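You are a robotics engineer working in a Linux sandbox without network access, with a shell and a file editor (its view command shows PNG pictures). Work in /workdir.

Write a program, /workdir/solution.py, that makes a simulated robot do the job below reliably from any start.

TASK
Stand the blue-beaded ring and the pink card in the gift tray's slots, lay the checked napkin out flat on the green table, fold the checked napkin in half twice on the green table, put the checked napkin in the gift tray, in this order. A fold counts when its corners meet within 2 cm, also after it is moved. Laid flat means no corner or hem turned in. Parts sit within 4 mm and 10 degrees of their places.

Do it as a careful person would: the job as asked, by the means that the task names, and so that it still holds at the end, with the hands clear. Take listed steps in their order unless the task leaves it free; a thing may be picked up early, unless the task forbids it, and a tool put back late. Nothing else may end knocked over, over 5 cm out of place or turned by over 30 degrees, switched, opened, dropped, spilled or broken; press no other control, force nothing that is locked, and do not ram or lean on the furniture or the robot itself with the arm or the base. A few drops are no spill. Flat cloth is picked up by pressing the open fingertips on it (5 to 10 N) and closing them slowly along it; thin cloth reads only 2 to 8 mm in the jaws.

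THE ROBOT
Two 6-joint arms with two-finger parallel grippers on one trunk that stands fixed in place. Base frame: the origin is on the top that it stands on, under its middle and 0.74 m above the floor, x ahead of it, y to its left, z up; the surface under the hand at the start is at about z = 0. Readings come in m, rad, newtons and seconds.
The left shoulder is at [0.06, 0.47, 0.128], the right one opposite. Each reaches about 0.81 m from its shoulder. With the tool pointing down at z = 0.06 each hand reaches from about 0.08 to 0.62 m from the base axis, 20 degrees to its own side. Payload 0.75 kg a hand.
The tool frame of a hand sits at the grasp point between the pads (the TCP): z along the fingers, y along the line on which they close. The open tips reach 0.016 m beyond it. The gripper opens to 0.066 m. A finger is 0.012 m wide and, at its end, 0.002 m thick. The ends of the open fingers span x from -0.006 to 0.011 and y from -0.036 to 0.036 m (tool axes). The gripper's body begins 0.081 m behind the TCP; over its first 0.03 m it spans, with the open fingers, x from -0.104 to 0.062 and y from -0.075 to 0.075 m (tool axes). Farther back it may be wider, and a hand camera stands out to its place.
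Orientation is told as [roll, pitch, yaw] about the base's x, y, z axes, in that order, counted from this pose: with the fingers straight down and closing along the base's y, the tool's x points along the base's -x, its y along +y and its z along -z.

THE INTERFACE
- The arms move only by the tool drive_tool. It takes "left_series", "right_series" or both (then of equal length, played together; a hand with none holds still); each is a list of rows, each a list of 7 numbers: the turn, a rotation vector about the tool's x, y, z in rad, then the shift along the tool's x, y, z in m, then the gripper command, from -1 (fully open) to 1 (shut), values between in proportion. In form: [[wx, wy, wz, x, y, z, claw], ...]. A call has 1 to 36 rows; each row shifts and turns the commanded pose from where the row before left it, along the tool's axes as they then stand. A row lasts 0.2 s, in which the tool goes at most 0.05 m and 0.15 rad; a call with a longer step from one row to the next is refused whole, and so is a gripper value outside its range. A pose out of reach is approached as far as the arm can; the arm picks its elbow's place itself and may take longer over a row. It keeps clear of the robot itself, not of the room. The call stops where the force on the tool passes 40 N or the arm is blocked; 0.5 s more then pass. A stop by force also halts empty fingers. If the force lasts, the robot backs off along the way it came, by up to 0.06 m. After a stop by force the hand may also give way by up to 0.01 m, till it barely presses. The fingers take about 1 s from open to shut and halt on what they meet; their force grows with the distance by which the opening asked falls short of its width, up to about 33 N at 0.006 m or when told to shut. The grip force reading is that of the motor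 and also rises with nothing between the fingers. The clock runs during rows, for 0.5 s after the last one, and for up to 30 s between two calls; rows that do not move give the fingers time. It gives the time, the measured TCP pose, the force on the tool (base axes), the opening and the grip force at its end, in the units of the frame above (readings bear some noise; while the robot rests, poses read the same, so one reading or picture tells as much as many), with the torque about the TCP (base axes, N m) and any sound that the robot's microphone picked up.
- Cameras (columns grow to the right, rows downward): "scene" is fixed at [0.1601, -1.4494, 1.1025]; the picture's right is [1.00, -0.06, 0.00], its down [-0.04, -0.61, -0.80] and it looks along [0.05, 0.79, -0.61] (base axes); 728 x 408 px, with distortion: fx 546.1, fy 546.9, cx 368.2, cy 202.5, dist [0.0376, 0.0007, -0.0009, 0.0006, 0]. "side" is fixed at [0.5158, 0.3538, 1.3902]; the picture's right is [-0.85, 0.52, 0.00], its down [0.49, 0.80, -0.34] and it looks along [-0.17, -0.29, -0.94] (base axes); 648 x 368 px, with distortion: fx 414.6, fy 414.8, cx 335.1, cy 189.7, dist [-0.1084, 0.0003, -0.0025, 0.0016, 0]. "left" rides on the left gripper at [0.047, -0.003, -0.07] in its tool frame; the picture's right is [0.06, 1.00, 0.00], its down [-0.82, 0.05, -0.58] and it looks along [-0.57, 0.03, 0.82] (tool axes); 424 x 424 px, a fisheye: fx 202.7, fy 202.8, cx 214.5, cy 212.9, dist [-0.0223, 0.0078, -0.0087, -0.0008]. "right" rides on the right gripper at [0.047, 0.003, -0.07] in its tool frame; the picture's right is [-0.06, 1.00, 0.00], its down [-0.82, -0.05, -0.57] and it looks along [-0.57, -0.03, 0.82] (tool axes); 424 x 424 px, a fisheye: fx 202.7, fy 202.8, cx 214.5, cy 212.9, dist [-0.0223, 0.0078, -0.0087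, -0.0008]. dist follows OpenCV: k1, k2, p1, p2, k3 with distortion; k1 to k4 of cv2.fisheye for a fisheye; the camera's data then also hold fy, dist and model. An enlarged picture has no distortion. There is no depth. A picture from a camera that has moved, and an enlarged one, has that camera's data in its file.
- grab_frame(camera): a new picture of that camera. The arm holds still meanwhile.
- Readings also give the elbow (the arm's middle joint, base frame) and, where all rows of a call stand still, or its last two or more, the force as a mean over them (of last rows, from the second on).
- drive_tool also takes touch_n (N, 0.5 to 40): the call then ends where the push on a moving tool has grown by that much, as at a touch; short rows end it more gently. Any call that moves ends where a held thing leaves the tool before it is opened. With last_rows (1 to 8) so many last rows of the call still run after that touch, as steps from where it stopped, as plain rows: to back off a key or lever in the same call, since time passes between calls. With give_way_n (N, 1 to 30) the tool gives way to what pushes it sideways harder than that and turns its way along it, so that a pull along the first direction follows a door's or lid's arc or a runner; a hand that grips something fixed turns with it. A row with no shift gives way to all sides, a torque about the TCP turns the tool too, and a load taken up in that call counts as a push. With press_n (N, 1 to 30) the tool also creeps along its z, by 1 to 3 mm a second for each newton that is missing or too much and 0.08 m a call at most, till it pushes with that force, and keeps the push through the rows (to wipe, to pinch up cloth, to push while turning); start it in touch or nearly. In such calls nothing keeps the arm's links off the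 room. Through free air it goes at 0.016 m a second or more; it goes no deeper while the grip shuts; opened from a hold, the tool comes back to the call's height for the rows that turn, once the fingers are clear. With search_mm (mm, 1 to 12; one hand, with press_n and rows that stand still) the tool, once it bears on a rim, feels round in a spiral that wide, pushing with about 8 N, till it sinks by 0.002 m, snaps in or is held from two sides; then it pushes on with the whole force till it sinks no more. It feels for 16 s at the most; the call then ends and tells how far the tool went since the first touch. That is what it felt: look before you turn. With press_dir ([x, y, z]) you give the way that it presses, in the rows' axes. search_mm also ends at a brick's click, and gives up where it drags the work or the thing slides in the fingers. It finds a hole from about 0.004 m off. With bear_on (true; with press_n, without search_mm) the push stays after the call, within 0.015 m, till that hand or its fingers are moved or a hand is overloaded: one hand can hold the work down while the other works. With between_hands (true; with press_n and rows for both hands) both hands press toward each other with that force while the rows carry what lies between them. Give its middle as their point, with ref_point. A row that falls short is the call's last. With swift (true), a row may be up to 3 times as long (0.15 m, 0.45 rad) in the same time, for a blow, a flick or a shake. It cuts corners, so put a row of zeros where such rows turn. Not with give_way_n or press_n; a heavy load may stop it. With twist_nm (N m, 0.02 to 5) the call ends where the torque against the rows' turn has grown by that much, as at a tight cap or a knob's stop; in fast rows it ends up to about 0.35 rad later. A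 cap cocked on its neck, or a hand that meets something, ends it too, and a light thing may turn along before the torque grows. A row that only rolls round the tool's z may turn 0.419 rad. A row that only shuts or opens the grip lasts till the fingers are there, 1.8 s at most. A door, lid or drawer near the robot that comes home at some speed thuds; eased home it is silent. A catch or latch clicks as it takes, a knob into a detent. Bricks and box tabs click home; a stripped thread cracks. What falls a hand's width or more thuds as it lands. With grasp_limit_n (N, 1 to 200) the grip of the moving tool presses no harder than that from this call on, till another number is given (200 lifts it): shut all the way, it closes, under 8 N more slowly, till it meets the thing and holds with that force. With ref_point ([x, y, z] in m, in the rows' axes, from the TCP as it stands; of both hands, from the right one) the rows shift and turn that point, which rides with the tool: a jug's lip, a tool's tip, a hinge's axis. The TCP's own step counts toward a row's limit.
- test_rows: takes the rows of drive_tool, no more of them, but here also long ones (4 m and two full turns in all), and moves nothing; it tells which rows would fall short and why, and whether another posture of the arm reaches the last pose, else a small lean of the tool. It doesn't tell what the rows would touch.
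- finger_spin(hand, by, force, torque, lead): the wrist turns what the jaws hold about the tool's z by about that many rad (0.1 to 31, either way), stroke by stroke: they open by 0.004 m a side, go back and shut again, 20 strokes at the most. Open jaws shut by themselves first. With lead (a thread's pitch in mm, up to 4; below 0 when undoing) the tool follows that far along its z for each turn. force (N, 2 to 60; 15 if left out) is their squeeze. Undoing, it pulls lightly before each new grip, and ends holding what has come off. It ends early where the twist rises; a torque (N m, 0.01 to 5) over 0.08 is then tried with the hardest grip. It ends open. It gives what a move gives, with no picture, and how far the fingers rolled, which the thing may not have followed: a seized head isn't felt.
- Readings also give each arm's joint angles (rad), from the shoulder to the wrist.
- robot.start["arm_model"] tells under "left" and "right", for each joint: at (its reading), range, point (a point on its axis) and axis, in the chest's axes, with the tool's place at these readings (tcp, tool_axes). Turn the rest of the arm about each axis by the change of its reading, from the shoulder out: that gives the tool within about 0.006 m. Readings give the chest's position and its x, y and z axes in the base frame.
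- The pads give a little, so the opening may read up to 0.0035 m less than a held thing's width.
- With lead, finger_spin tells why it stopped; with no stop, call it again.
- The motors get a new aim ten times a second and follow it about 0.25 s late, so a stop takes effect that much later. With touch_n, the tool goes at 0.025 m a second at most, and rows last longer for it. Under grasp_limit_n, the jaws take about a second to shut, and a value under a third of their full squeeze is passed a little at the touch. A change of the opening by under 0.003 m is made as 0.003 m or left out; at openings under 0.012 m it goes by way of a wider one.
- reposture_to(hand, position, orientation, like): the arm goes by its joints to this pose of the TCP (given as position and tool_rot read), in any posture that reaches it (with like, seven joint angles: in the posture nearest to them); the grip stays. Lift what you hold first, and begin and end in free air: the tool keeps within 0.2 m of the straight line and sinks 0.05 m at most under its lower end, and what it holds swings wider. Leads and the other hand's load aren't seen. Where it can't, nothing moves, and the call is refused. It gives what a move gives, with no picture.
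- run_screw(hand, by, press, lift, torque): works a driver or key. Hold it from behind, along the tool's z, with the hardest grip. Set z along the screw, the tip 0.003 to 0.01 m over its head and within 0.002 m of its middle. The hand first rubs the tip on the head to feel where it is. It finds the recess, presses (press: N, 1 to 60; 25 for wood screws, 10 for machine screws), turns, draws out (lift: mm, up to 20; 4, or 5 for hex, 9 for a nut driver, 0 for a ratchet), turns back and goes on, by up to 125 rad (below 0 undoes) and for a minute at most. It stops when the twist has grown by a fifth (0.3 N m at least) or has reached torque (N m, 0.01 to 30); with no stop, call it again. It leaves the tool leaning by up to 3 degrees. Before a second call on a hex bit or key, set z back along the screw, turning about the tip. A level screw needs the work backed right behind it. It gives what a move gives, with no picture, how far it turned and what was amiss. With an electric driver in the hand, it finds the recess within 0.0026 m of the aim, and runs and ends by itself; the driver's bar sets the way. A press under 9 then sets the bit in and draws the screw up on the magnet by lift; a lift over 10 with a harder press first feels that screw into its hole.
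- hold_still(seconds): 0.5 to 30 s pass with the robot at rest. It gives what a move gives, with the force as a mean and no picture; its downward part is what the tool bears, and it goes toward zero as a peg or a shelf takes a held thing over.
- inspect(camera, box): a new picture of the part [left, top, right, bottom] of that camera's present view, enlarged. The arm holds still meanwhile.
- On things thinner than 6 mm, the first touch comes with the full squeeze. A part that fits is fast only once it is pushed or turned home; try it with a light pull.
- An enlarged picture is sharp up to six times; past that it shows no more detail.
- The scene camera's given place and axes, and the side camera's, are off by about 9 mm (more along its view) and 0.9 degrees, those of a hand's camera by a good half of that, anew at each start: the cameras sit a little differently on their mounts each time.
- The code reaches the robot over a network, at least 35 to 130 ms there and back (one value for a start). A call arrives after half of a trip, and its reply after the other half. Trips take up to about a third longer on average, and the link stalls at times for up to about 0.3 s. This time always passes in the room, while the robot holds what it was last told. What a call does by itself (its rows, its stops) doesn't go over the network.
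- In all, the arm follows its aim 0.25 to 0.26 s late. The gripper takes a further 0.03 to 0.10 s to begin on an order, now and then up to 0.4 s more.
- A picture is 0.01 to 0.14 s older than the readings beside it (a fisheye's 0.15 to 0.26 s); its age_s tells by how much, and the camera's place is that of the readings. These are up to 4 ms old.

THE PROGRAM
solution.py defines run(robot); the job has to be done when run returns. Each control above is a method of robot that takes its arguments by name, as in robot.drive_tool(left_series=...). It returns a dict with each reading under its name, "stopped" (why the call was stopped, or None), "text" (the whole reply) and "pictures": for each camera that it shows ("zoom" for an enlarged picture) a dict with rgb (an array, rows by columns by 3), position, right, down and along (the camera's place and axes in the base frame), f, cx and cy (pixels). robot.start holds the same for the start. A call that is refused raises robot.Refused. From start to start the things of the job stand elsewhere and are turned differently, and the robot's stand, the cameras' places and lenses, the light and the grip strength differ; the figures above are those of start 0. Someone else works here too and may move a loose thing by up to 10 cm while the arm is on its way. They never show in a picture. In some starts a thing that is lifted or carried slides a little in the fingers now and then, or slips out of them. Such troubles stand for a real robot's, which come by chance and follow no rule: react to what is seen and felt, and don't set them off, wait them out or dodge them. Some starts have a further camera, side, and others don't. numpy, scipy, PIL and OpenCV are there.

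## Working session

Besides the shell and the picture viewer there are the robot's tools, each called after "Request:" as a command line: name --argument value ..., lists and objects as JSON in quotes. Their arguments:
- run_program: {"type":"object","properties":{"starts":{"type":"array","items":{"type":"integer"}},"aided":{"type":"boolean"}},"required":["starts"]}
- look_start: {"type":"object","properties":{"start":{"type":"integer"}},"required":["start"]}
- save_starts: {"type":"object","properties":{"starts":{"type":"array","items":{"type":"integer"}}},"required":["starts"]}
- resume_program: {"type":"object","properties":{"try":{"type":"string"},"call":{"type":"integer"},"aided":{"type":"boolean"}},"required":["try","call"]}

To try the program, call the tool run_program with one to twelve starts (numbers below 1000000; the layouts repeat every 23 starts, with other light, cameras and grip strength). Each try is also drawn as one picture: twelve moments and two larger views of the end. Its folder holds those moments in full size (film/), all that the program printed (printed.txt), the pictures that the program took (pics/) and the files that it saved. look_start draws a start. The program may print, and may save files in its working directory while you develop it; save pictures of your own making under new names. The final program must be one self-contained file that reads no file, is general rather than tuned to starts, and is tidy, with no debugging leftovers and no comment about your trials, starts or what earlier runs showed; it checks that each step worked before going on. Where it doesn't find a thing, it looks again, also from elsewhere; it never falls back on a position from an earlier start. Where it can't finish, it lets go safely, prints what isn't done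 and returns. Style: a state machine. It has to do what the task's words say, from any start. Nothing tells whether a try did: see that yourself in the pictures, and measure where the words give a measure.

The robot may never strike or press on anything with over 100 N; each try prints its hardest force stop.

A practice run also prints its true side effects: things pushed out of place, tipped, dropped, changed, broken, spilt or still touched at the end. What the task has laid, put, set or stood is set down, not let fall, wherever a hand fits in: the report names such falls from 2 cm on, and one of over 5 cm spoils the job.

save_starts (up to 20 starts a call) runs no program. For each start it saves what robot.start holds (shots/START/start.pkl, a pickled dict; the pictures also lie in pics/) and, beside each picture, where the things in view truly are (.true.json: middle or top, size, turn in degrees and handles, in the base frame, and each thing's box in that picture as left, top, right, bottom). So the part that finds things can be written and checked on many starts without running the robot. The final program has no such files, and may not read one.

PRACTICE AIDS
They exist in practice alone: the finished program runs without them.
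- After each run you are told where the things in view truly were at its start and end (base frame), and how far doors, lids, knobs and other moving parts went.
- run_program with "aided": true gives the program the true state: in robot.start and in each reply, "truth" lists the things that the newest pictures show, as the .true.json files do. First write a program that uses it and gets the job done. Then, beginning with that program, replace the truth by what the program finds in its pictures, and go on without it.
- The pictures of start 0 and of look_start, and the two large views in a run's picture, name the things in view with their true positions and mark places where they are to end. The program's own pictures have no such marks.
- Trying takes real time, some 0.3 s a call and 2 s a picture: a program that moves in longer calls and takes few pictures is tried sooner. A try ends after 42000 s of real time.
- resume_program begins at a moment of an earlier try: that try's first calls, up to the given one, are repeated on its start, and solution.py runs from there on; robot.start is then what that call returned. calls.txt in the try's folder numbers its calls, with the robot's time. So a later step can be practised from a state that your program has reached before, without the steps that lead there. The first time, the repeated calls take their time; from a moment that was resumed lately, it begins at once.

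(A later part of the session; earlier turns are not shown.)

```bash
cd /workdir; cat src/i_job.py; cat dev/exp.py
```

```text
from h_parts import *

# ---------------------------------------------------------------------------- the job

BENCH_SIDE = np.array([0.19, 0.26, 0.0])        # round here the things are looked for first

# A state may be entered so often, a search in vain counting thrice. After a trouble in it, the job goes on in
# its fallback state.
State = namedtuple("State", "visits fallback")
STATES = {"survey": State(3, "survey"),
          "ring": State(14, "ring"),
          "card": State(10, "card"),
          "check_card": State(5, "check_card"),
          "stand_back": State(5, "stand_back"),
          "clear_table": State(4, "clear_table"),
          "inspect_napkin": State(70, "inspect_napkin"),
          "flatten": State(45, "inspect_napkin"),
          "first_fold": State(10, "inspect_napkin"),
          "place_napkin": State(30, "inspect_napkin"),
          "to_edge": State(16, "inspect_napkin"),
          "second_fold": State(20, "inspect_napkin"),
          "stow_napkin": State(6, "inspect_napkin"),
          "block_back": State(5, "block_back")}
STEPS = ["stand the ring in its slot", "stand the card in its slot", "lay the napkin out flat",
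         "fold the napkin twice", "put the napkin in the tray"]


class Job:
    """The job as a state machine. Each state is a method that does a step and returns the next state."""

    def __init__(self, robot):
        self.body = Body(robot)
        self.room, self.left, self.right = self.body.room, self.body.left, self.body.right
        self.visits = Counter()
        self.done = 0               # of the STEPS
        self.unsure = set()         # things to look for anew before they are handled
        self.tray = None            # its x, y and yaw
        self.napkin = BENCH         # where it was last seen or laid
        self.top = None             # its last view
        self.corners = None         # of its outline, when that is neat
        self.folds = 0              # begun since it last lay flat
        self.facing = X             # the way that its open edge faces, or else its last fold
        self.used = []              # places of the last pinches
        self.ears = 0               # lays with this face up that left a corner tucked in

    def run(self, state="survey"):
        while state and self.visits[state] < STATES[state].visits:
            self.visits[state] += 1
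            LOG('state', state)
            try:
                state = getattr(self, state)()
            except (Trouble, self.body.robot.Refused) as trouble:
                print(f"{state}: {trouble}")
                LOG('trouble', trouble)
                self.visits[state] += 2 * isinstance(trouble, Unseen)
                self.recover(trouble)
                state = STATES[state].fallback
        self.finish()

    # ------------------------------------------------------------------------ states

    def survey(self):
        """Calibrate the arms and their cameras on the table and the tray, and find the things."""
        body, room = self.body, self.room
        for arm in body.arms:
            body.synchronise(arm)
        pictures = survey(body, 0.02 * (self.visits["survey"] - 1))
        tray = guess_tray(pictures)
        if tray is None:
            raise Trouble("the tray is not in view")
        table, tray, miss = calibrate(body.arms, pictures, tray)
        LOG('calibrated', table, tray, miss)
        if miss > 0.6:
            raise Trouble("the pictures don't agree")
        room.table = table
        self.note_tray(tray)
        body.greens = {arm: np.median([p.green for p in pictures if p.arm is arm], axis=0) for arm in body.arms}
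        pictures = [picture for picture in pictures if picture.arm is self.left]
        for name in ("ring", "full stand", "block"):
            frame = spot(room, name, pictures, BENCH_SIDE, 0.5)
            if frame is None:
                find(body, name, BENCH_SIDE)
            else:
                note_place(room, name, frame)
        room.boxes.pop("napkin", None)
        heap = TopView(pictures, room, 0.02)
        centre, size, degrees = cv2.minAreaRect(heap.outline[:, :2].astype(np.float32))
        self.napkin = heap.middle
        room.boxes["napkin"] = Box(at_height(centre, 0), np.radians(degrees), size, 0.08)
        return "ring"

    def ring(self):
        """One move of the ring: onto its foot, to the right hand, or into its slot."""
        body, slot = self.body, self.slot("ring")
        frame, places = self.locate("ring"), hand_over_places(self.room, "ring")
        if has_fallen(frame):
            arms = sorted(body.arms, key=lambda arm: norm(frame.p - arm.shoulder))
            if not any(bring(body, arm, "fallen ring", places) for arm in arms):
                raise Trouble("the fallen ring is out of reach")
            return "ring"
        slot = None if self.is_far(frame) else slot_in(body, self.right, "ring", slot)
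        if slot is None:
            if not any(bring(body, self.left, name, places) for name in ("ring", "cornered ring")):
                raise Trouble("the ring is out of reach")
            return "ring"
        seen = measure(body, self.right, "ring", shifted(slot, SLOT_FLOOR * Z), LOOSE)
        if seen is None:
            raise Trouble("the ring is not in its slot")
        note_place(self.room, "ring", seen)
        if not is_seated(seen, slot):
            return "ring"
        self.done = 1
        return "card"

    def card(self):
        """One move of the card: in its stand to the right hand, or from there into its slot."""
        body, slot = self.body, self.slot("card")
        far = self.right.cargo is None and self.is_far(self.locate("card"))
        if not far and slot_in(body, self.right, "card", slot):
            return "check_card"
        if not bring(body, self.left, "full stand", hand_over_places(self.room, "stand")):
            nudge_stand(body, self.left)
        return "card"

    def check_card(self):
        slot = self.slot("card")
        seen = card_in_slot(self.body, self.right, slot)
        if seen is None:
            raise Unseen("the card is not in its slot")
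        if not is_seated(seen, slot):
            retake_card(self.body, self.right, seen)
            return "card"
        self.done = 2
        return "stand_back"

    def stand_back(self):
        return "clear_table" if self.put_back("stand") else "stand_back"

    def clear_table(self):
        """Move the ring's block aside if the napkin would sweep over it."""
        self.unsure.add("block")
        frame = self.locate("block")
        if box_distance(WORK, rectangle(frame.p, bearing(frame.R[:, 0]), BLOCK.size, 0.0)).min() < 0.005:
            if not any(bring(self.body, arm, "block", places_aside(self.room, frame)) for arm in self.body.arms):
                raise Trouble("the block is out of reach")
            return "clear_table"
        del self.room.boxes["napkin"]
        return "inspect_napkin"

    def inspect_napkin(self):
        """See how the napkin lies, and go on from there."""
        top = self.top = see_napkin(self.body, self.napkin)
        self.napkin, quad = top.middle, top.quad()
        folds = folds_of(quad)
        LOG('napkin', top, folds)
        if self.folds == 2 and lies_in(top, self.room.boxes["bed"]):
            self.done = 5
            return "block_back"
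        if folds is None or folds > self.folds or box_distance(WORK, top.middle) > 0.03 * folds:
            self.done = 2
            return "flatten"
        self.done, self.corners = 3 + folds // 2, quad.corners
        if folds == 0:
            return "first_fold"
        near, far = top.across(self.facing)
        self.facing, (centre, facing) = unit(near - far), self.station()
        if norm((near + far)[:2] / 2 - centre[:2]) > 0.045 or norm(self.facing - facing) > 0.25:
            return "place_napkin"
        return "to_edge" if folds == 1 else "stow_napkin"

    def flatten(self):
        """Spread the napkin by the likeliest hem; if it lies in a heap or shows none, trail it out by a corner.

        A corner that curls under tucks itself in at every lay, so then the napkin is turned over."""
        body, top, used = self.body, self.top, self.used
        self.folds, self.ears = 0, self.ears + has_ear(top.quad())
        flip = self.ears > 1
        hems = [hem._replace(merit=hem.merit - 0.3 * sum(staleness(grip.p, used) for grip in hem.grips))
                for hem in (top.hems() if self.visits["flatten"] > 1 else [])]
        for hem in sorted(hems, key=lambda hem: -hem.merit)[:10]:
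            lay = hem.merit > 0.45 and plan_spread(body, hem, top.middle, flip)
            if lay:
                LOG('hem', hem)
                LOG('flip', flip)
                self.used = used[-4:] + [grip.p for grip in hem.grips]
                spread(body, lay, hem)
                self.used, self.napkin = [arm.pose.p for arm in body.arms], BENCH
                self.ears *= not flip
                return "inspect_napkin"
        poses, path = plan_trail(body, top, used)
        LOG('trail', poses)
        self.used = used[-4:] + [pose.p for pose in poses.values()]
        pinch(body, poses)
        self.napkin = BENCH
        body.follow(path, step=0.033, free=False, skip=["bed"])
        release(body, list(poses))
        self.used, self.ears = [], 0
        return "inspect_napkin"

    def first_fold(self):
        self.folds = 0
        fold_first(self.body, self.corners)
        self.folds, self.facing, self.napkin = 1, X, BENCH
        return "inspect_napkin"

    def place_napkin(self):
        """Slide the folded napkin round to where it is handy for its next step."""
        centre, facing = self.station()
        turn = wrap(bearing(facing) - bearing(self.facing))
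        self.slide_napkin([(centre, turn / np.ceil(abs(turn) / 1.65))])
        return "inspect_napkin"

    def to_edge(self):
        """Slide the halved napkin on, till one end hangs over the table's near edge."""
        *passes, last = [(centre, wrap(angle - np.pi / 2 - bearing(self.facing))) for centre, angle in lane(self.room)]
        self.slide_napkin([stop for stop in passes if stop[0][0] < self.corners[:, 0].mean() - 0.06] + [last])
        return "second_fold"

    def second_fold(self):
        top = TopView(overview(self.body, self.napkin + 0.07 * X), self.room, 0.004)
        LOG('napkin', top, 'edge')
        corners = half_at_edge(top, self.napkin, np.cross(Z, self.facing))
        if corners is None:
            return "inspect_napkin"
        self.corners, self.facing = corners, unit(corners[0] - corners[3])
        if abs(overhang(self.room, corners)[1] - OVERHANG) > 0.009:
            return "to_edge"
        fold_second(self.body, corners)
        self.folds, self.facing = 2, np.cross(self.facing, Z)
        self.napkin = corners.mean(0) - SIDE / 4 * self.facing
        return "inspect_napkin"

    def stow_napkin(self):
        self.note_tray(find_tray(self.body, self.tray))
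        bed = self.room.boxes["bed"]
        stow(self.body, self.corners, self.facing, bed)
        self.napkin = bed.centre
        return "inspect_napkin"

    def block_back(self):
        return None if self.put_back("block") else "block_back"

    # ------------------------------------------------------------------------ helpers of the states

    def note_tray(self, tray):
        self.tray = tray
        self.room.boxes.update({name: in_tray(tray, box) for name, box in TRAY_PARTS.items()})

    def slot(self, name):
        if "tray" in self.unsure:
            self.note_tray(find_tray(self.body, self.tray))
            self.unsure.remove("tray")
        return frame_of(in_tray(self.tray, SLOTTED[name]))

    def locate(self, name):
        """A thing's frame; after a trouble it is looked for anew."""
        place = ITEMS[name].place
        if place in self.unsure:
            find(self.body, name, self.room.frames[place].p)
            self.unsure.remove(place)
        return self.room.frames[place]

    def is_far(self, frame):
        """Whether a thing is better brought nearer than taken by the right hand where it stands."""
        return norm((frame.p - self.right.shoulder)[:2]) > 0.6

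    def is_home(self, name):
        home = self.room.homes.get(name)
        off = home and compose(inverse(home), self.room.frames[name])
        return home is None or (norm(off.p) < 0.043 and off.R[0, 0] > 0.94)

    def put_back(self, name):
        """Stand a block where it was first grasped, or as near as a hand gets; tells whether it is seen there."""
        if not self.is_home(name):
            self.locate(name)
            goals = places_near(self.room.homes[name])
            arm = next((arm for arm in self.body.arms if bring(self.body, arm, name, goals)), None)
            seen = arm and measure(self.body, arm, name, self.room.frames[name])
            if not seen:
                raise Trouble(f"the {name} is not back in its place")
            note_place(self.room, name, seen)
        return self.is_home(name)

    def station(self):
        """Where the folded napkin is to lie for its next step, and the way that it is to face."""
        bed = self.room.boxes["bed"]
        toward = heading(bed.yaw - np.pi / 2)
        centre, angle = lane(self.room)[0]
        return (centre, heading(angle - np.pi / 2)) if self.folds == 1 else (bed.centre - 0.36 * toward, toward)

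    def slide_napkin(self, stops):
        """Slide the folded napkin through places of its middle, each with a turn; a half takes both hands."""
        middle, along = self.corners.mean(0), np.cross(Z, self.facing)
        if self.folds == 1:
            along *= np.sign(along @ (Y + X))
            grips = {arm: Grip(middle + 0.105 * arm.side * along, bearing(along)) for arm in self.body.arms}
        else:
            grips = {self.right: Grip(middle, bearing(along))}
        slide(self.body, grips, stops, TOUCH + 0.003 * self.folds)
        self.napkin, self.facing = stops[-1][0], rot(stops[-1][1] * Z) @ self.facing

    def attempt(self, action, *arguments):
        """Do something that may fail without further harm; tells whether it worked."""
        try:
            action(*arguments)
            return True
        except (Trouble, self.body.robot.Refused) as trouble:
            LOG('trouble', trouble)
            print(f"while letting go: {trouble}")
            return False

    def recover(self, trouble, keep_card=True):
        """Set down what the hands hold, and raise them. A card is kept, as it can't be picked off the table."""
        body = self.body
        self.unsure |= {"ring", "stand", "block"} | ({"tray"} if "slot" in str(trouble) else set())
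        for arm in body.arms:
            if not isinstance(trouble, (Stopped, NoWay)):
                arm.push = np.zeros(3)
            if arm.cargo and (isinstance(trouble, Lost) or arm.gap < arm.cargo.grasp.width - 0.006):
                name, arm.cargo, frame = arm.cargo.name, None, compose(arm.pose, arm.cargo.held)
                if name != "card":
                    note_place(self.room, name, level(frame, 0.0))
            if arm.cargo and not (keep_card and arm.cargo.name == "card"):
                self.attempt(carry, body, arm, hand_over_places(self.room, arm.cargo.name))
                self.attempt(put_down, body, arm)
        holders = [arm for arm in body.arms if holds_cloth(arm)]
        for arm in body.arms:
            if arm.cargo is None and arm not in holders and arm.pose.p[2] < 0.1:
                self.attempt(body.grip, {arm: max(arm.width, DEEP_BITE)})
                self.attempt(withdraw, body, [arm])
        if holders:
            self.napkin = at_height(holders[0].pose.p, 0)
            self.attempt(lower_cloth, body, holders)
            self.attempt(release, body, holders)

    def finish(self):
        """Let go, put back what was moved aside, clear the hands and tell what is not done."""
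        if self.done < len(STEPS):
            self.recover(Trouble("giving up"), keep_card=False)
            for name in ("stand", "block") if self.done > 1 else ():
                self.attempt(self.put_back, name)
        self.attempt(self.body.travel, {arm: arm.parked for arm in self.body.arms})
        left = STEPS[self.done:] + [f"put the {name} back" for name in ("stand", "block") if not self.is_home(name)]
        print("Not done: " + "; ".join(left) + "." if left else "All done.")


def run(robot):
    Job(robot).run()
"""dev: capped runs with the truth deciding what is flat or folded"""
from job import *
import g_cloth, f_map
TCAP=[760]
def true_folds(d):
    t=d.truth['checked napkin']; C=np.array(t['own_corners']); D=np.sort(norm(C[:,None]-C),1)
    if D.max()<0.0205: return 2
    if D[:,1].max()<0.02 and D[:,2].min()>0.3: return 1
    if D[:,1].min()>0.329 and t['lies_open']>=0.96: return 0
    return None
def sides(d):
    t=d.truth['checked napkin']; C=np.array(t['own_corners']); c=C.mean(0); o=np.argsort(np.arctan2(*(C-c)[:,1::-1].T))
    return ' '.join('%d:%s'%(i,(C[i]*1e3).round().astype(int)) for i in o)
def gated(d,job,cap,gate=True,films=True):
    own=g_cloth.folds_of; log0=HOOK[0]
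    def log(tag,*a):
        if tag=='napkin':
            log0(tag,a[0],(own(a[0].quad()),true_folds(d)))
            if d.truth['checked napkin']['lies_open']>0.8: print('     ',sides(d))
            return
        if tag=='state' and d.t>TCAP[0]: i_job.STATES.update({k:State(0,None) for k in('flatten','ring','card')})
        if tag=='centre': print(f' {d.n} centre',*[np.round(x,4) if not isinstance(x,Arm) else '' for x in a]); return
        if tag=='taut':
            log0(tag,*a)
            if films: film(d,'taut',('scene',),[0.42,0,0.2],0.27); print('     hang',sides(d))
            return
        if tag=='laid':
            if films: film(d,'laid',('scene',),[0.38,0,0.03],0.24); print(f' {d.n} laid',ntr(d)[1],sides(d))
            return
        log0(tag,*a)
    HOOK[0]=log
    if gate: i_job.folds_of=lambda quad: true_folds(d)
    i_job.STATES['inspect_napkin']=State(job.visits['inspect_napkin']+cap,'inspect_napkin')
    i_job.STATES['flatten']=State(job.visits['flatten']+cap-1,'inspect_napkin')
def batch(variants,cap):
    def go(robot):
        v=variants[startno()]; V.update(v); d=begin(robot); print('variant',v)
        job=Job(d); d.body=job.body; hook(d,job); gated(d,job,cap,gate=False)
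        finish=job.finish; job.finish=lambda:None; job.__dict__.pop('finish'); Job.finish,fin=(lambda s:None),Job.finish
        job.run()
        if job.visits['inspect_napkin']==0:
            print('RIGID FAILED',job.done); job.recover(Trouble('x'),False); job.room.boxes.pop('napkin',None); job.run('inspect_napkin')
        fin(job); report(d)
    return guarded(go)
def cloth_batch(variants,gate=True,films=False):
    def go(robot):
        v=variants.get(startno(),{}); V.update(v); V['quick']=1; d=begin(robot); print('variant',v)
        job=Job(d); d.body=job.body; hook(d,job); gated(d,job,40,gate=gate,films=films); log1=HOOK[0]
        def log(tag,*a):
            if tag=='state' and a[0]=='to_edge': i_job.STATES['flatten']=State(0,None)
            if tag=='state': print(f'[real {time.time()-d.t0:.0f}]',end=' ')
            if tag=='cloth' and a[0] in('opened','nipped','pinched','alone','drawn') or tag=='slid': return
            log1(tag,*a)
        HOOK[0]=log; Job.finish=lambda s:None
        job.survey(); del job.room.boxes['napkin']; job.run('inspect_napkin'); report(d)
    return guarded(go)
```

```bash
cd /workdir; sed -n 295,375p src/g_cloth.py; cat src/f_map.py
```

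```text
def last_of(plans):
    return {arm: plan[-1] for arm, plan in plans.items()}


class Lay:
    """Lifts the napkin by two points and lays it down behind the hands, which come down by a run toward the point edge.

    So much cloth as hang is below them, and is dragged from its first touch on. A neat lay has a landing, and ends
    with the fingertips level."""

    def __init__(self, body, choices, middle, turn, edge, hang, run, landing, lengthwise=False):
        self.body, self.edge, self.ahead, self.landing = body, edge, unit(run), landing
        self.poses = {arm: choice.pose for arm, choice in choices.items()}
        self.ways = lengthwise and outward(self.poses)
        check_nip(body, choices, DEEP_BITE, self.ways)
        left, right = (self.poses[arm].p for arm in body.arms)
        self.span, angle, start = norm(left - right), bearing(left - right), (left + right) / 2
        self.yaws = {arm: yaw_of(pose.R) - angle for arm, pose in self.poses.items()}
        self.square, high = angle + turn, 1.25 * hang + 0.025
        aloft = at_height(edge - 0.5 * run, high)
        self.up = [(start + 0.02 * Z, angle), (at_height((start + middle) / 2, 0.5 * hang), angle),
                   (at_height((middle + aloft) / 2, high - 0.05), angle + turn / 2), (aloft, self.square)]
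        self.down = self.up[-1:] + [(at_height(edge - share * run, z), self.square) for share, z in (
            (0.88, high), (0.96, high - 0.01), (0.99, high - 0.025), (1.0, hang + 0.035), (0.985, hang + 0.029),
            (0.95, hang + 0.023), (0.89, hang + 0.013), (0.65, 0.9 * hang), (0.42, 0.68 * hang), (0.2, 0.025 + 0.27 * hang))]
        plans = body.plan(self.abreast(self.up, self.span), {arm: choice.q for arm, choice in choices.items()}, 0.033)
        self.descent(self.span, last_of(plans))

    def abreast(self, stops, span):
        """Paths of both hands, a span apart, through a list of their middle and the bearing from right to left."""
        return carried({arm: [(middle + arm.side * span / 2 * heading(angle), self.yaws[arm] + angle)
                              for middle, angle in stops] for arm in self.body.arms}, np.interp(span, (0.16, 0.28), (0.55, 0.0)))

    def descent(self, span, starts):
        """Joint angles that lay the cloth down, and leave room for a stroke ahead."""
        body = self.body
        if not self.landing:
            return body.plan(self.abreast(self.down + [(self.edge + 0.018 * Z, self.square)], span), starts, 0.028)
        ends = {arm: level_choices(body, arm, self.edge + (TOUCH + 0.001) * Z + arm.side * span / 2 * heading(self.square),
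                                   [self.yaws[arm] + self.square], [0.0]) for arm in body.arms}
        for _, choices in compatible(body, ends)[:4]:
            lasts = {arm: [shifted(choice.pose, by * self.ahead - inside * arm.side * heading(self.square) + z * Z)
                           for by, inside, z in self.landing] for arm, choice in choices.items()}
            try:
                plans = body.plan({arm: path + lasts[arm][:1] for arm, path in self.abreast(self.down, span).items()}, starts, 0.028)
                lands = body.plan({arm: path[1:] for arm, path in lasts.items()}, last_of(plans), V.get('land', 0.01))
                body.plan({arm: [shifted(path[-1], 0.04 * self.ahead)] for arm, path in lasts.items()}, last_of(lands))
                return {arm: plans[arm] + lands[arm] for arm in plans}
            except NoWay:
                continue
        raise NoWay("the hands can't lay the napkin down there")

    def apart(self):
        return norm(self.body.left.pose.p - self.body.right.pose.p)

    def draw_taut(self, slack):
        """Part the hands by so much, or till the cloth holds them back; returns the span to keep."""
        for span in np.arange(self.span + 0.014, self.span + slack, 0.014):
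            self.body.follow(self.abreast(self.up[-1:] * 2, span), step=0.004, free=False)
            if span - self.apart() > 0.008:
                return self.apart()
        return self.span + slack

    def run(self, slack=0.002):
        body = self.body
        body.follow(self.abreast(self.up, self.span), step=0.033, rest=1)
        taut = self.draw_taut(slack)
        LOG('taut', self.span, taut, self)
        for span in (taut, (taut + self.span) / 2, self.span):
            try:
                body.run(self.descent(span, {arm: arm.goal for arm in body.arms}), rest=1, free=False)
                LOG('laid')
                return
            except NoWay:
                continue
        raise NoWay("the hands can't lay the napkin down there")


def first_lay(options):
from f_things import *

# ---------------------------------------------------------------------------- the napkin, seen from above

SIDE = 0.34                 # of the napkin
BITE = 0.046                # the jaws' opening for a pinch

Corner = namedtuple("Corner", "index p outward angle true")
Grip = namedtuple("Grip", "p across")       # where to pinch, and the bearing along which the jaws close
# Corners, lengths of the sides, how far the outline strays from the sides, and how far it stays from each corner.
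Quad = namedtuple("Quad", "corners sides strays cuts")
Hem = namedtuple("Hem", "merit grips inward length lengthwise")         # lengthwise grips close along the hem


def checks(image, mask):
    """For each cell a number whose angle is four times that of the checks, and whose size is up to one."""
    def blur(values, width, order=0):
        return ndimage.gaussian_filter(values.astype(np.float32), width, order)

    image = (image - blur(image * mask, 5) / np.maximum(blur(mask, 5), 1e-3)) * mask
    saddle = blur(image, 2, (0, 2)) - blur(image, 2, (2, 0)) + 2j * blur(image, 2, (1, 1))
    return mask * saddle ** 2 / np.maximum(blur(np.abs(saddle) ** 2, 4), 1e-4)


def fit_line(points):
    """A point on the line through these points, and its direction from the first toward the last."""
    direction = np.linalg.svd(points - points.mean(0), full_matrices=False)[2][0]
    return points.mean(0), direction * np.sign(direction @ (points[-1] - points[0]))


def crossing(first, second):
    (a, u), (b, v) = first, second
    return a + u * np.cross(b - a, v)[2] / np.cross(u, v)[2]


class TopView:
    """The napkin as several pictures show it, laid onto a grid at the height of a level."""

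    CELL = 0.002

    def __init__(self, pictures, room, level=0.002, centre=(0.33, 0.02), size=(0.88, 1.25)):
        self.origin = at_height(np.asarray(centre[:2]) - np.asarray(size) / 2, level)
        points = self.points(np.moveaxis(np.indices((np.array(size) / self.CELL).astype(int))[::-1], 0, -1))
        total, cloth, weave = (np.zeros(points.shape[:2], kind) for kind in (float, float, complex))
        bed = box_distance(room.boxes["bed"], points) < 0.005
        self.rgb = np.zeros(points.shape)  # dev
        for picture in pictures:
            view = picture.view()
            pixels = view.project(points)
            blue, red = sample(picture.blue, pixels), sample(picture.red, pixels)
            free = in_sight(picture, points) & (sample(picture.light, pixels) > 0.25)
            weight = np.minimum(ndimage.distance_transform_edt(free) / 10, 1) ** 2
            for z in (0.015, 0.03):
                weight[free] *= room.distance(points[free] + (view.p - points[free]) * z / view.p[2], ["bed"]) > 0.004
            weight *= (view.p[2] / norm(points - view.p)) ** 4 / norm(points - view.p) ** 2
            share = np.clip((red + 0.5 * blue) / 0.195, 0, 1) * (blue > red)
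            share[bed] = ndimage.binary_closing(blue - red > 0.25, np.ones((9, 9)))[bed]
            total += weight
            cloth += weight * share
            weave += weight * checks(blue - red, ndimage.binary_erosion(free & (share > 0.5)))
            self.rgb += weight[..., None] * np.stack([sample(picture.rgb[..., k], pixels) for k in range(3)], -1)  # dev
        seen = total > 0.02
        total = np.maximum(total, 1e-9)
        self.rgb /= total[..., None]  # dev
        self.share, self.weave = cloth / total, weave / total
        self.bare = ndimage.binary_dilation(seen & (self.share < 0.5), iterations=3) * 1.0
        free = (room.distance(points, ["bed"]) > 0.005 * ~bed) & (room.on_table(points) > 0)
        cloth = ndimage.binary_opening(seen & free & (self.share >= 0.5))
        found = blobs(ndimage.binary_fill_holes(cloth), 500)
        if not found:
            raise Unseen("the napkin is not in view")
        self.mask = max(found, key=lambda blob: np.abs(self.weave[blob]).sum())
        self.depth = (ndimage.distance_transform_edt(self.mask) - 0.5) * self.CELL
        self.cloth = self.points(pixels_of(self.mask))
        self.area, self.middle = len(self.cloth) * self.CELL ** 2, self.cloth.mean(0)
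        self.outline = self.trace()
        self.hidden = np.mean(sample(self.bare, self.cells(self.outline)) < 0.5)      # of the outline

    def points(self, cells):
        return self.origin + self.CELL * np.concatenate([cells[..., ::-1], 0 * cells[..., :1]], -1)

    def cells(self, points):
        return (np.asarray(points) - self.origin)[..., 1::-1] / self.CELL

    def trace(self):
        """Points round the napkin, a cell apart and counter-clockwise."""
        fine = cv2.resize(ndimage.gaussian_filter(self.mask.astype(np.float32), 0.7), None, fx=3, fy=3) > 0.5
        contour = max(cv2.findContours(fine.astype(np.uint8), cv2.RETR_EXTERNAL, cv2.CHAIN_APPROX_NONE)[0], key=len)
        points = ndimage.gaussian_filter1d(self.points((contour[:, 0] - 1) / 3), 2, axis=0, mode="wrap")
        along = np.r_[0, np.cumsum(norm(np.diff(points, axis=0)))]
        return np.array([np.interp(np.arange(0, along[-1], self.CELL), along, c) for c in points.T]).T

    def at(self, index):
        return self.outline[np.asarray(index) % len(self.outline)]

    def grain(self, point, radius=0.018):
        """Bearing of the checks round a point, up to quarter turns, and how plain it is."""
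        weave = self.weave[self.mask][norm(self.cloth - point) < radius]
        return -np.angle(weave.sum()) / 4, abs(weave.sum()) / max(np.abs(weave).sum(), 1e-9)

    def corners(self, span=13):
        """The outline's convex corners; true ones are square, with both sides along the checks."""
        index = np.arange(len(self.outline))
        back, on = (unit(self.at(index + k * span) - self.at(index + k * 2)) for k in (-1, 1))
        turn = np.arctan2(np.cross(-back, on)[:, 2], (-back * on).sum(1))
        corners = []
        for i in np.flatnonzero((turn > 0.5) & (turn == ndimage.maximum_filter1d(turn, span, mode="wrap"))):
            sides = [fit_line(self.at(i + k * np.arange(3, span + 1))) for k in (-1, 1)]
            p, inward = crossing(*sides), unit(sides[0][1] + sides[1][1])
            p = p if norm(p - self.at(i)) < 0.008 else self.at(i)
            angle = np.arccos(np.clip(sides[0][1] @ sides[1][1], -1, 1))
            grain, plain = self.grain(p + 0.025 * inward)
            askew = abs(wrap(bearing(inward) + np.pi / 4 - grain, np.pi / 2))
            square = np.exp(-((angle - 1.52) / 0.35) ** 2 - (askew / 0.3) ** 2) * min(1, 0.4 + plain)
            pointed = 0.6 * np.clip((1.3 - angle) / 0.3, 0, 1)
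            if sample(self.bare, self.cells(self.at(i + np.arange(-span, span + 1)))).min() > 0.5:
                corners.append(Corner(i, p, -inward, angle, max(square, pointed)))
        return corners

    def has_room(self, grip):
        """Whether both open fingertips would stand on the cloth."""
        tips = [grip.p + a * (BITE / 2 + 0.003) * heading(grip.across) + b * 0.006 * heading(grip.across + np.pi / 2)
                for a in (1, -1) for b in (1, -1)]
        return sample(self.depth, self.cells(tips)).min() > 0.003

    def grip_at(self, indices, lengthwise):
        """The first grip across or along the outline, at one of these places, that has room."""
        sense = np.sign(indices[-1] - indices[0])
        for i in indices:
            along = fit_line(self.at(i + sense * np.arange(-4, 13)))[1]
            inward = sense * np.cross(Z, along)
            grip = Grip(self.at(i) + 0.013 * inward, bearing(along)) if lengthwise else Grip(
                self.at(i) + (BITE / 2 + 0.009) * inward, bearing(inward))
            if self.has_room(grip):
                return grip
        return None

    def straight_run(self, corner, sense, corners):
        """The places of the outline from a corner on, for as long as it runs about straight."""
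        run = corner.index + sense * np.arange(int(1.06 * SIDE / self.CELL))
        for end in range(20, len(run)):
            points = self.at(run[:end]) - corner.p
            if np.abs(np.cross(unit(points[-1]), points)[:, 2]).max() > 0.008 + 0.04 * norm(points[-1]):
                break
        last = [(k, other) for other in corners for k in range(max(20, end - 20), min(end + 5, len(run)))
                if (run[k] - other.index) % len(self.outline) == 0]
        return (run[:last[0][0] + 1], last[0][1].true) if last else (run[:end - 8], 0.0)

    def hems(self):
        """Straight stretches of the outline to spread the napkin by, the likeliest whole hems first."""
        corners, hems = self.corners(), []
        for corner, sense in itertools.product(corners, (1, -1)):
            run, true = self.straight_run(corner, sense, corners)
            a, b = self.at(run[[0, -1]])
            length = norm(b - a)
            if length < 0.12:
                continue
            inward = sense * np.cross(Z, unit(b - a))
            grains = [self.grain(p + 0.014 * inward, 0.015)[0] for p in self.at(run[6:-6:8])]
            along = np.mean(np.abs(wrap(np.array(grains) - bearing(b - a), np.pi / 2)) < 0.3)
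            merit = length / SIDE * (0.4 + along) + 0.5 * (corner.true + true) - 0.1 * inward[0]
            for lengthwise, least, reach in ((False, 0.1, 0.016), (True, 0.16, 0.034)):
                grips = [self.grip_at(ends[4:len(run) // 2], lengthwise) for ends in (run, run[::-1])]
                if None not in grips and norm(grips[0].p - grips[1].p) > least:
                    short = sum(max(abs((grip.p - end) @ unit(b - a)) - reach, 0) for grip, end in zip(grips, (a, b)))
                    hems.append(Hem(merit - 6 * short + 3 * lengthwise * (length - 0.24), grips, inward, length, lengthwise))
        return sorted(hems, key=lambda hem: -hem.merit)

    def quad(self):
        """Straight sides fitted to the outline."""
        corners = np.c_[cv2.boxPoints(cv2.minAreaRect(self.outline[:, :2].astype(np.float32))), [self.origin[2]] * 4]
        for _ in range(3):
            along = unit(np.roll(corners, -1, 0) - corners)
            off = np.abs(np.cross(along, self.outline[:, None] - corners)[..., 2])
            apart = norm(self.outline[:, None] - corners)
            inner = apart.min(1) > 0.012 + 1.4 * apart.min(0).clip(0, 0.03)[apart.argmin(1)]
            points = [self.outline[inner & (off.argmin(1) == k)] for k in range(4)]
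            if min(map(len, points)) < 10:
                return Quad(corners, np.zeros(4), 1.0, np.ones(4))
            sides = [fit_line(side) for side in points]
            corners = np.array([crossing(sides[k - 1], sides[k]) for k in range(4)])
        return Quad(corners, norm(np.roll(corners, -1, 0) - corners), off.min(1)[inner].max(),
                    norm(self.outline[:, None] - corners).min(0))

    def side(self, a, b):
        """The line that the outline follows near a stretch from a to b; None unless it is straight there."""
        along = (self.outline - a) @ unit(b - a)
        near = (np.abs(np.cross(unit(b - a), self.outline - a)[:, 2]) < 0.025) & (along > 0) & (along < norm(b - a))
        points = self.outline[near][np.argsort(along[near])]
        if len(points) < 0.8 * norm(b - a) / self.CELL:
            return None
        middle, direction = fit_line(points)
        return (middle, direction) if np.abs(np.cross(direction, points - middle)[:, 2]).max() < 0.007 else None

    def across(self, facing):
        """The middles of the side that about faces a way, and of the side opposite."""
        corners = self.quad().corners
        middles = (corners + np.roll(corners, -1, 0)) / 2
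        k = np.argmax(unit(middles - corners.mean(0)) @ facing)
        return middles[k], middles[k - 2]
```

```bash
cd /workdir; python dev/lays.py 095 2>&1 | head -120; cat dev/job.py; cat dev/build.py; ls; ls runs 2>/dev/null | tail -20
```

```text
## 095_start80
## 095_start83
## 095_start84
## 095_start94
## 095_start95
## 095_start98
"""dev wrapper: the job with logging against the truth"""
from aided import *
import i_job
from i_job import *
NAMES={'cornered ring':'blue-beaded ring','ring':'blue-beaded ring','fallen ring':'blue-beaded ring','card':'pink card','stand':'card stand','block':'ring block','full stand':'card stand'}
def tr(d,n):
    t=d.truth.get(NAMES[n]); return '%s %s y%.0f t%.0f'%(n,(np.array(t['centre'])*1e3).round().astype(int),t['yaw'],t['tilt']) if t else ''
def ntr(d):
    t=d.truth.get('checked napkin')
    if not t or 'own_corners' not in t: return None,''
    C=np.array(t['own_corners']); D=norm(C[:,None]-C)*1e3
    s='open %.2f top %.0f'%(t['lies_open'],t['top_z']*1e3)
    if D.max()<60: s+=' worst %.0f '%D.max()+' '.join(str((c*1e3).round().astype(int)) for c in C[np.argsort(-C[:,2])])
    elif np.sort(D,1)[:,1].max()<50: s+=' pairs %.0f %.0f '%(np.sort(D,1)[:,1].min(),np.sort(D,1)[:,1].max())+' '.join(str((c*1e3).round().astype(int)) for c in C[np.lexsort((-C[:,2],C[:,1]>C[:,1].mean()))])
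    return C,s
def hook(d,job,verbose=1):
    b=job.body; cur=['ring']; store=[]; os.makedirs('v',exist_ok=True); last={}
    def dump(name,obj):
        b.robot=None; pickle.dump(obj,open(name,'wb')); b.robot=d
    def peek():
        if d.truth: d.inspect(camera='right',box=[150,150,270,270])
    import g_cloth
    if not hasattr(g_cloth,'ov0'): g_cloth.ov0=g_cloth.overview
    def ov(body,c):
        last['pics']=g_cloth.ov0(body,c); return last['pics']
    g_cloth.overview=i_job.overview=ov
    def log(tag,*a):
        if tag=='state':
            print(f'{d.n} t{d.t:.0f} == {a[0]}')
            if a[0]!='inspect_napkin': dump(f'c{d.n:03d}.pkl',(d.n,d.start,d.truth,job,a[0]))
        elif tag=='trouble':
            import traceback; print('   at','<'.join(f'{f.name}:{f.lineno}' for f in traceback.extract_tb(a[0].__traceback__)[:0:-1]))
        elif tag=='fit':
            p,name,f,q,f0=a; cv2.imwrite(f'v/{d.n:03d}_{name.replace(" ","")}_{p.arm.name}.png',fitpic(p)[...,::-1])
            if name in NAMES: cur[0]=name
            dump(f'v/{d.n:03d}_fit.pkl',(b,name,p.arm.name,p.data,p.q,p.width,f0,f,dict(d.truth)))
            print(f' {d.n} fit {p.arm.name[0]} {name} {told(f,f0)} q{q:.2f}', '|',tr(d,cur[0]))
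        elif tag=='gripped': print(f' {d.n} gripped {a[0].gap} lean {np.degrees(np.arccos(min(1,-a[0].pose.R[2,2]))):.0f}')
        elif tag in('at','down'): print(f' {d.n} {tag}',told(a[1]))
        elif tag=='slot': peek(); print(f' {d.n} {a[1]}',told(a[2]),a[0].force.round(),'|',tr(d,cur[0]))
        elif tag=='any ring': print(f' {d.n} any ring',told(a[0]),round(a[1],2),'|',tr(d,'ring'))
        elif tag=='napkin':
            tv=a[0]; C,s=ntr(d); q,_,dev,cuts=tv.quad(); last['tv']=tv; last['C']=C; last['f']=f'v/{d.n:03d}_top.png'
            print(f' {d.n} NAP area {tv.area:.4f} dev {dev*1e3:.0f} sides',(norm(np.roll(q,-1,0)-q)*1e3).round().astype(int),'folds',a[1],'|',s,'cuts',(cuts*1e3).round().astype(int))
            cv2.imwrite(last['f'],draw(tv,C)); dump(f'v/{d.n:03d}_top.pkl',(b,[(p.arm.name,p.data,p.q,p.width) for p in last['pics']],C))
        elif tag in('hem','trail'):
            pts=[g.p for g in a[0].grips] if tag=='hem' else [p.p for p in a[0].values()]
            print(f' {d.n} {tag}','%.2f%s'%(a[0].merit,'L' if a[0].lengthwise else '') if tag=='hem' else [x.name for x in a[0]],*[(p[:2]*1e3).round().astype(int) for p in pts])
            cv2.imwrite(last['f'],draw(last['tv'],last['C'],pts))
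        elif tag=='press': last['press']=[((x.pose.p-P.p)*1e3).round(1).tolist() for x,P in a[0].items()]
        elif tag=='shut': last['shut']=[x.gap for x in a[0]]
        elif tag=='lifted': print(f' {d.n} pinch',last['press'],last.get('shut'),[x.gap for x in a[0]])
        elif tag in('cloth','slid'):
            if d.truth:
                if tag=='cloth' and a[0] in('before','under','in') and not V.get('quick'): keep(d,a[0],b.zoom(b.right,b.right.pose.p,0.075))
                if tag=='cloth' and a[0] in('before','under','in') and V.get('quick'): pass
                else: film(d,a[0] if a else tag,('scene',),at_height(np.mean([x.pose.p for x in b.arms if x.pose.p[2]<0.15],0),0.02),0.16)
                C=ntr(d)[0]; print(f' {d.n}',tag,*a,*['%s %.4f'%((x.pose.p*1e3).round().astype(int),x.gap) for x in b.arms if x.pose.p[2]<0.15],'|',*[(c*1e3).round().astype(int) for c in C])
        elif tag=='taut': print(f' {d.n} span {a[0]:.3f} -> {a[1]:.3f}',[x.gap for x in b.arms])
        elif tag=='laid':
            if job.folds>0: peek(); print(f' {d.n} laid',ntr(d)[1])
        elif tag=='flip':
            if a[0]: print(f' {d.n} FLIP')
        elif tag in('calibrated','tray','page'): print(' ',tag,*a)
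    HOOK[0]=log
def report(d): print('END',int(d.t),'calls',d.n,*[tr(d,n) for n in('ring','card','stand','block')],ntr(d)[1])
def whole(robot):
    d=begin(robot); job=Job(d); d.body=job.body; hook(d,job); job.run(); report(d)
def go_on(robot,path,state=None):
    d=begin(robot); d.n,d.start,T,job,st=pickle.load(open(path,'rb')); d.truth={**T,**d.truth}; d.body=job.body; job.body.robot=d
    job.room.boxes.pop("mast's foot",None); hook(d,job); return d,job,state or st
"""concatenate src into a single file"""
import re,sys
order='a_head b_arm c_picture d_calib e_body f_things f_map g_cloth h_parts i_job'.split()
out=[]
for name in order:
    lines=open(f'/workdir/src/{name}.py').read().split('\n'); skip=None; kept=[]
    for l in lines:
        ind=len(l)-len(l.lstrip())
        if skip is not None:
            if l.strip()=='' or ind>skip: continue
            skip=None
        if re.match(r'from [a-z]_\w+ import \*',l) or l.strip().startswith('LOG('): continue
        if l.rstrip().endswith('# dev'):
            if l.strip().startswith('def '): skip=ind
            continue
        kept.append(l.rstrip())
    out.append('\n'.join(kept).strip('\n'))
text='\n\n\n'.join(out)+'\n'
text=re.sub(r'\n{4,}','\n\n\n',text)
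assert 'LOG' not in text and '# dev' not in text
compile(text,'solution.py','exec')
import ast,collections
tree=ast.parse(text); names=collections.Counter()
for n in tree.body:
    if isinstance(n,(ast.FunctionDef,ast.ClassDef)): names[n.name]+=1
    elif isinstance(n,ast.Assign):
        for t in n.targets:
            for x in ast.walk(t):
                if isinstance(x,ast.Name): names[x.id]+=1
assert max(names.values())==1,[k for k,v in names.items() if v>1]
used=collections.Counter(x.id if isinstance(x,ast.Name) else x.attr for x in ast.walk(tree) if isinstance(x,(ast.Name,ast.Attribute)) and isinstance(x.ctx,ast.Load))
meths=[m.name for n in tree.body if isinstance(n,ast.ClassDef) for m in n.body if isinstance(m,ast.FunctionDef) and not m.name.startswith('__')]
print('unused:',[k for k in list(names)+meths if not used[k] and '"%s"'%k not in text and k!='run'])
assert 'V.get' not in text and 'V[' not in text
open(sys.argv[1] if len(sys.argv)>1 else '/workdir/solution.py','w').write(text)
print(len(text.split('\n')),'lines')
bak
dev
mont.py
pics
runs
shots
show_truth.py
solution.py
src
start0
090_start72
090_start73
090_start74
090_start75
090_start76
090_start77
090_start78
090_start79
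090_start80
090_start81
091_start61
092_start61
093_start61
094_start61
095_start80
095_start83
095_start84
095_start94
095_start95
095_start98
```

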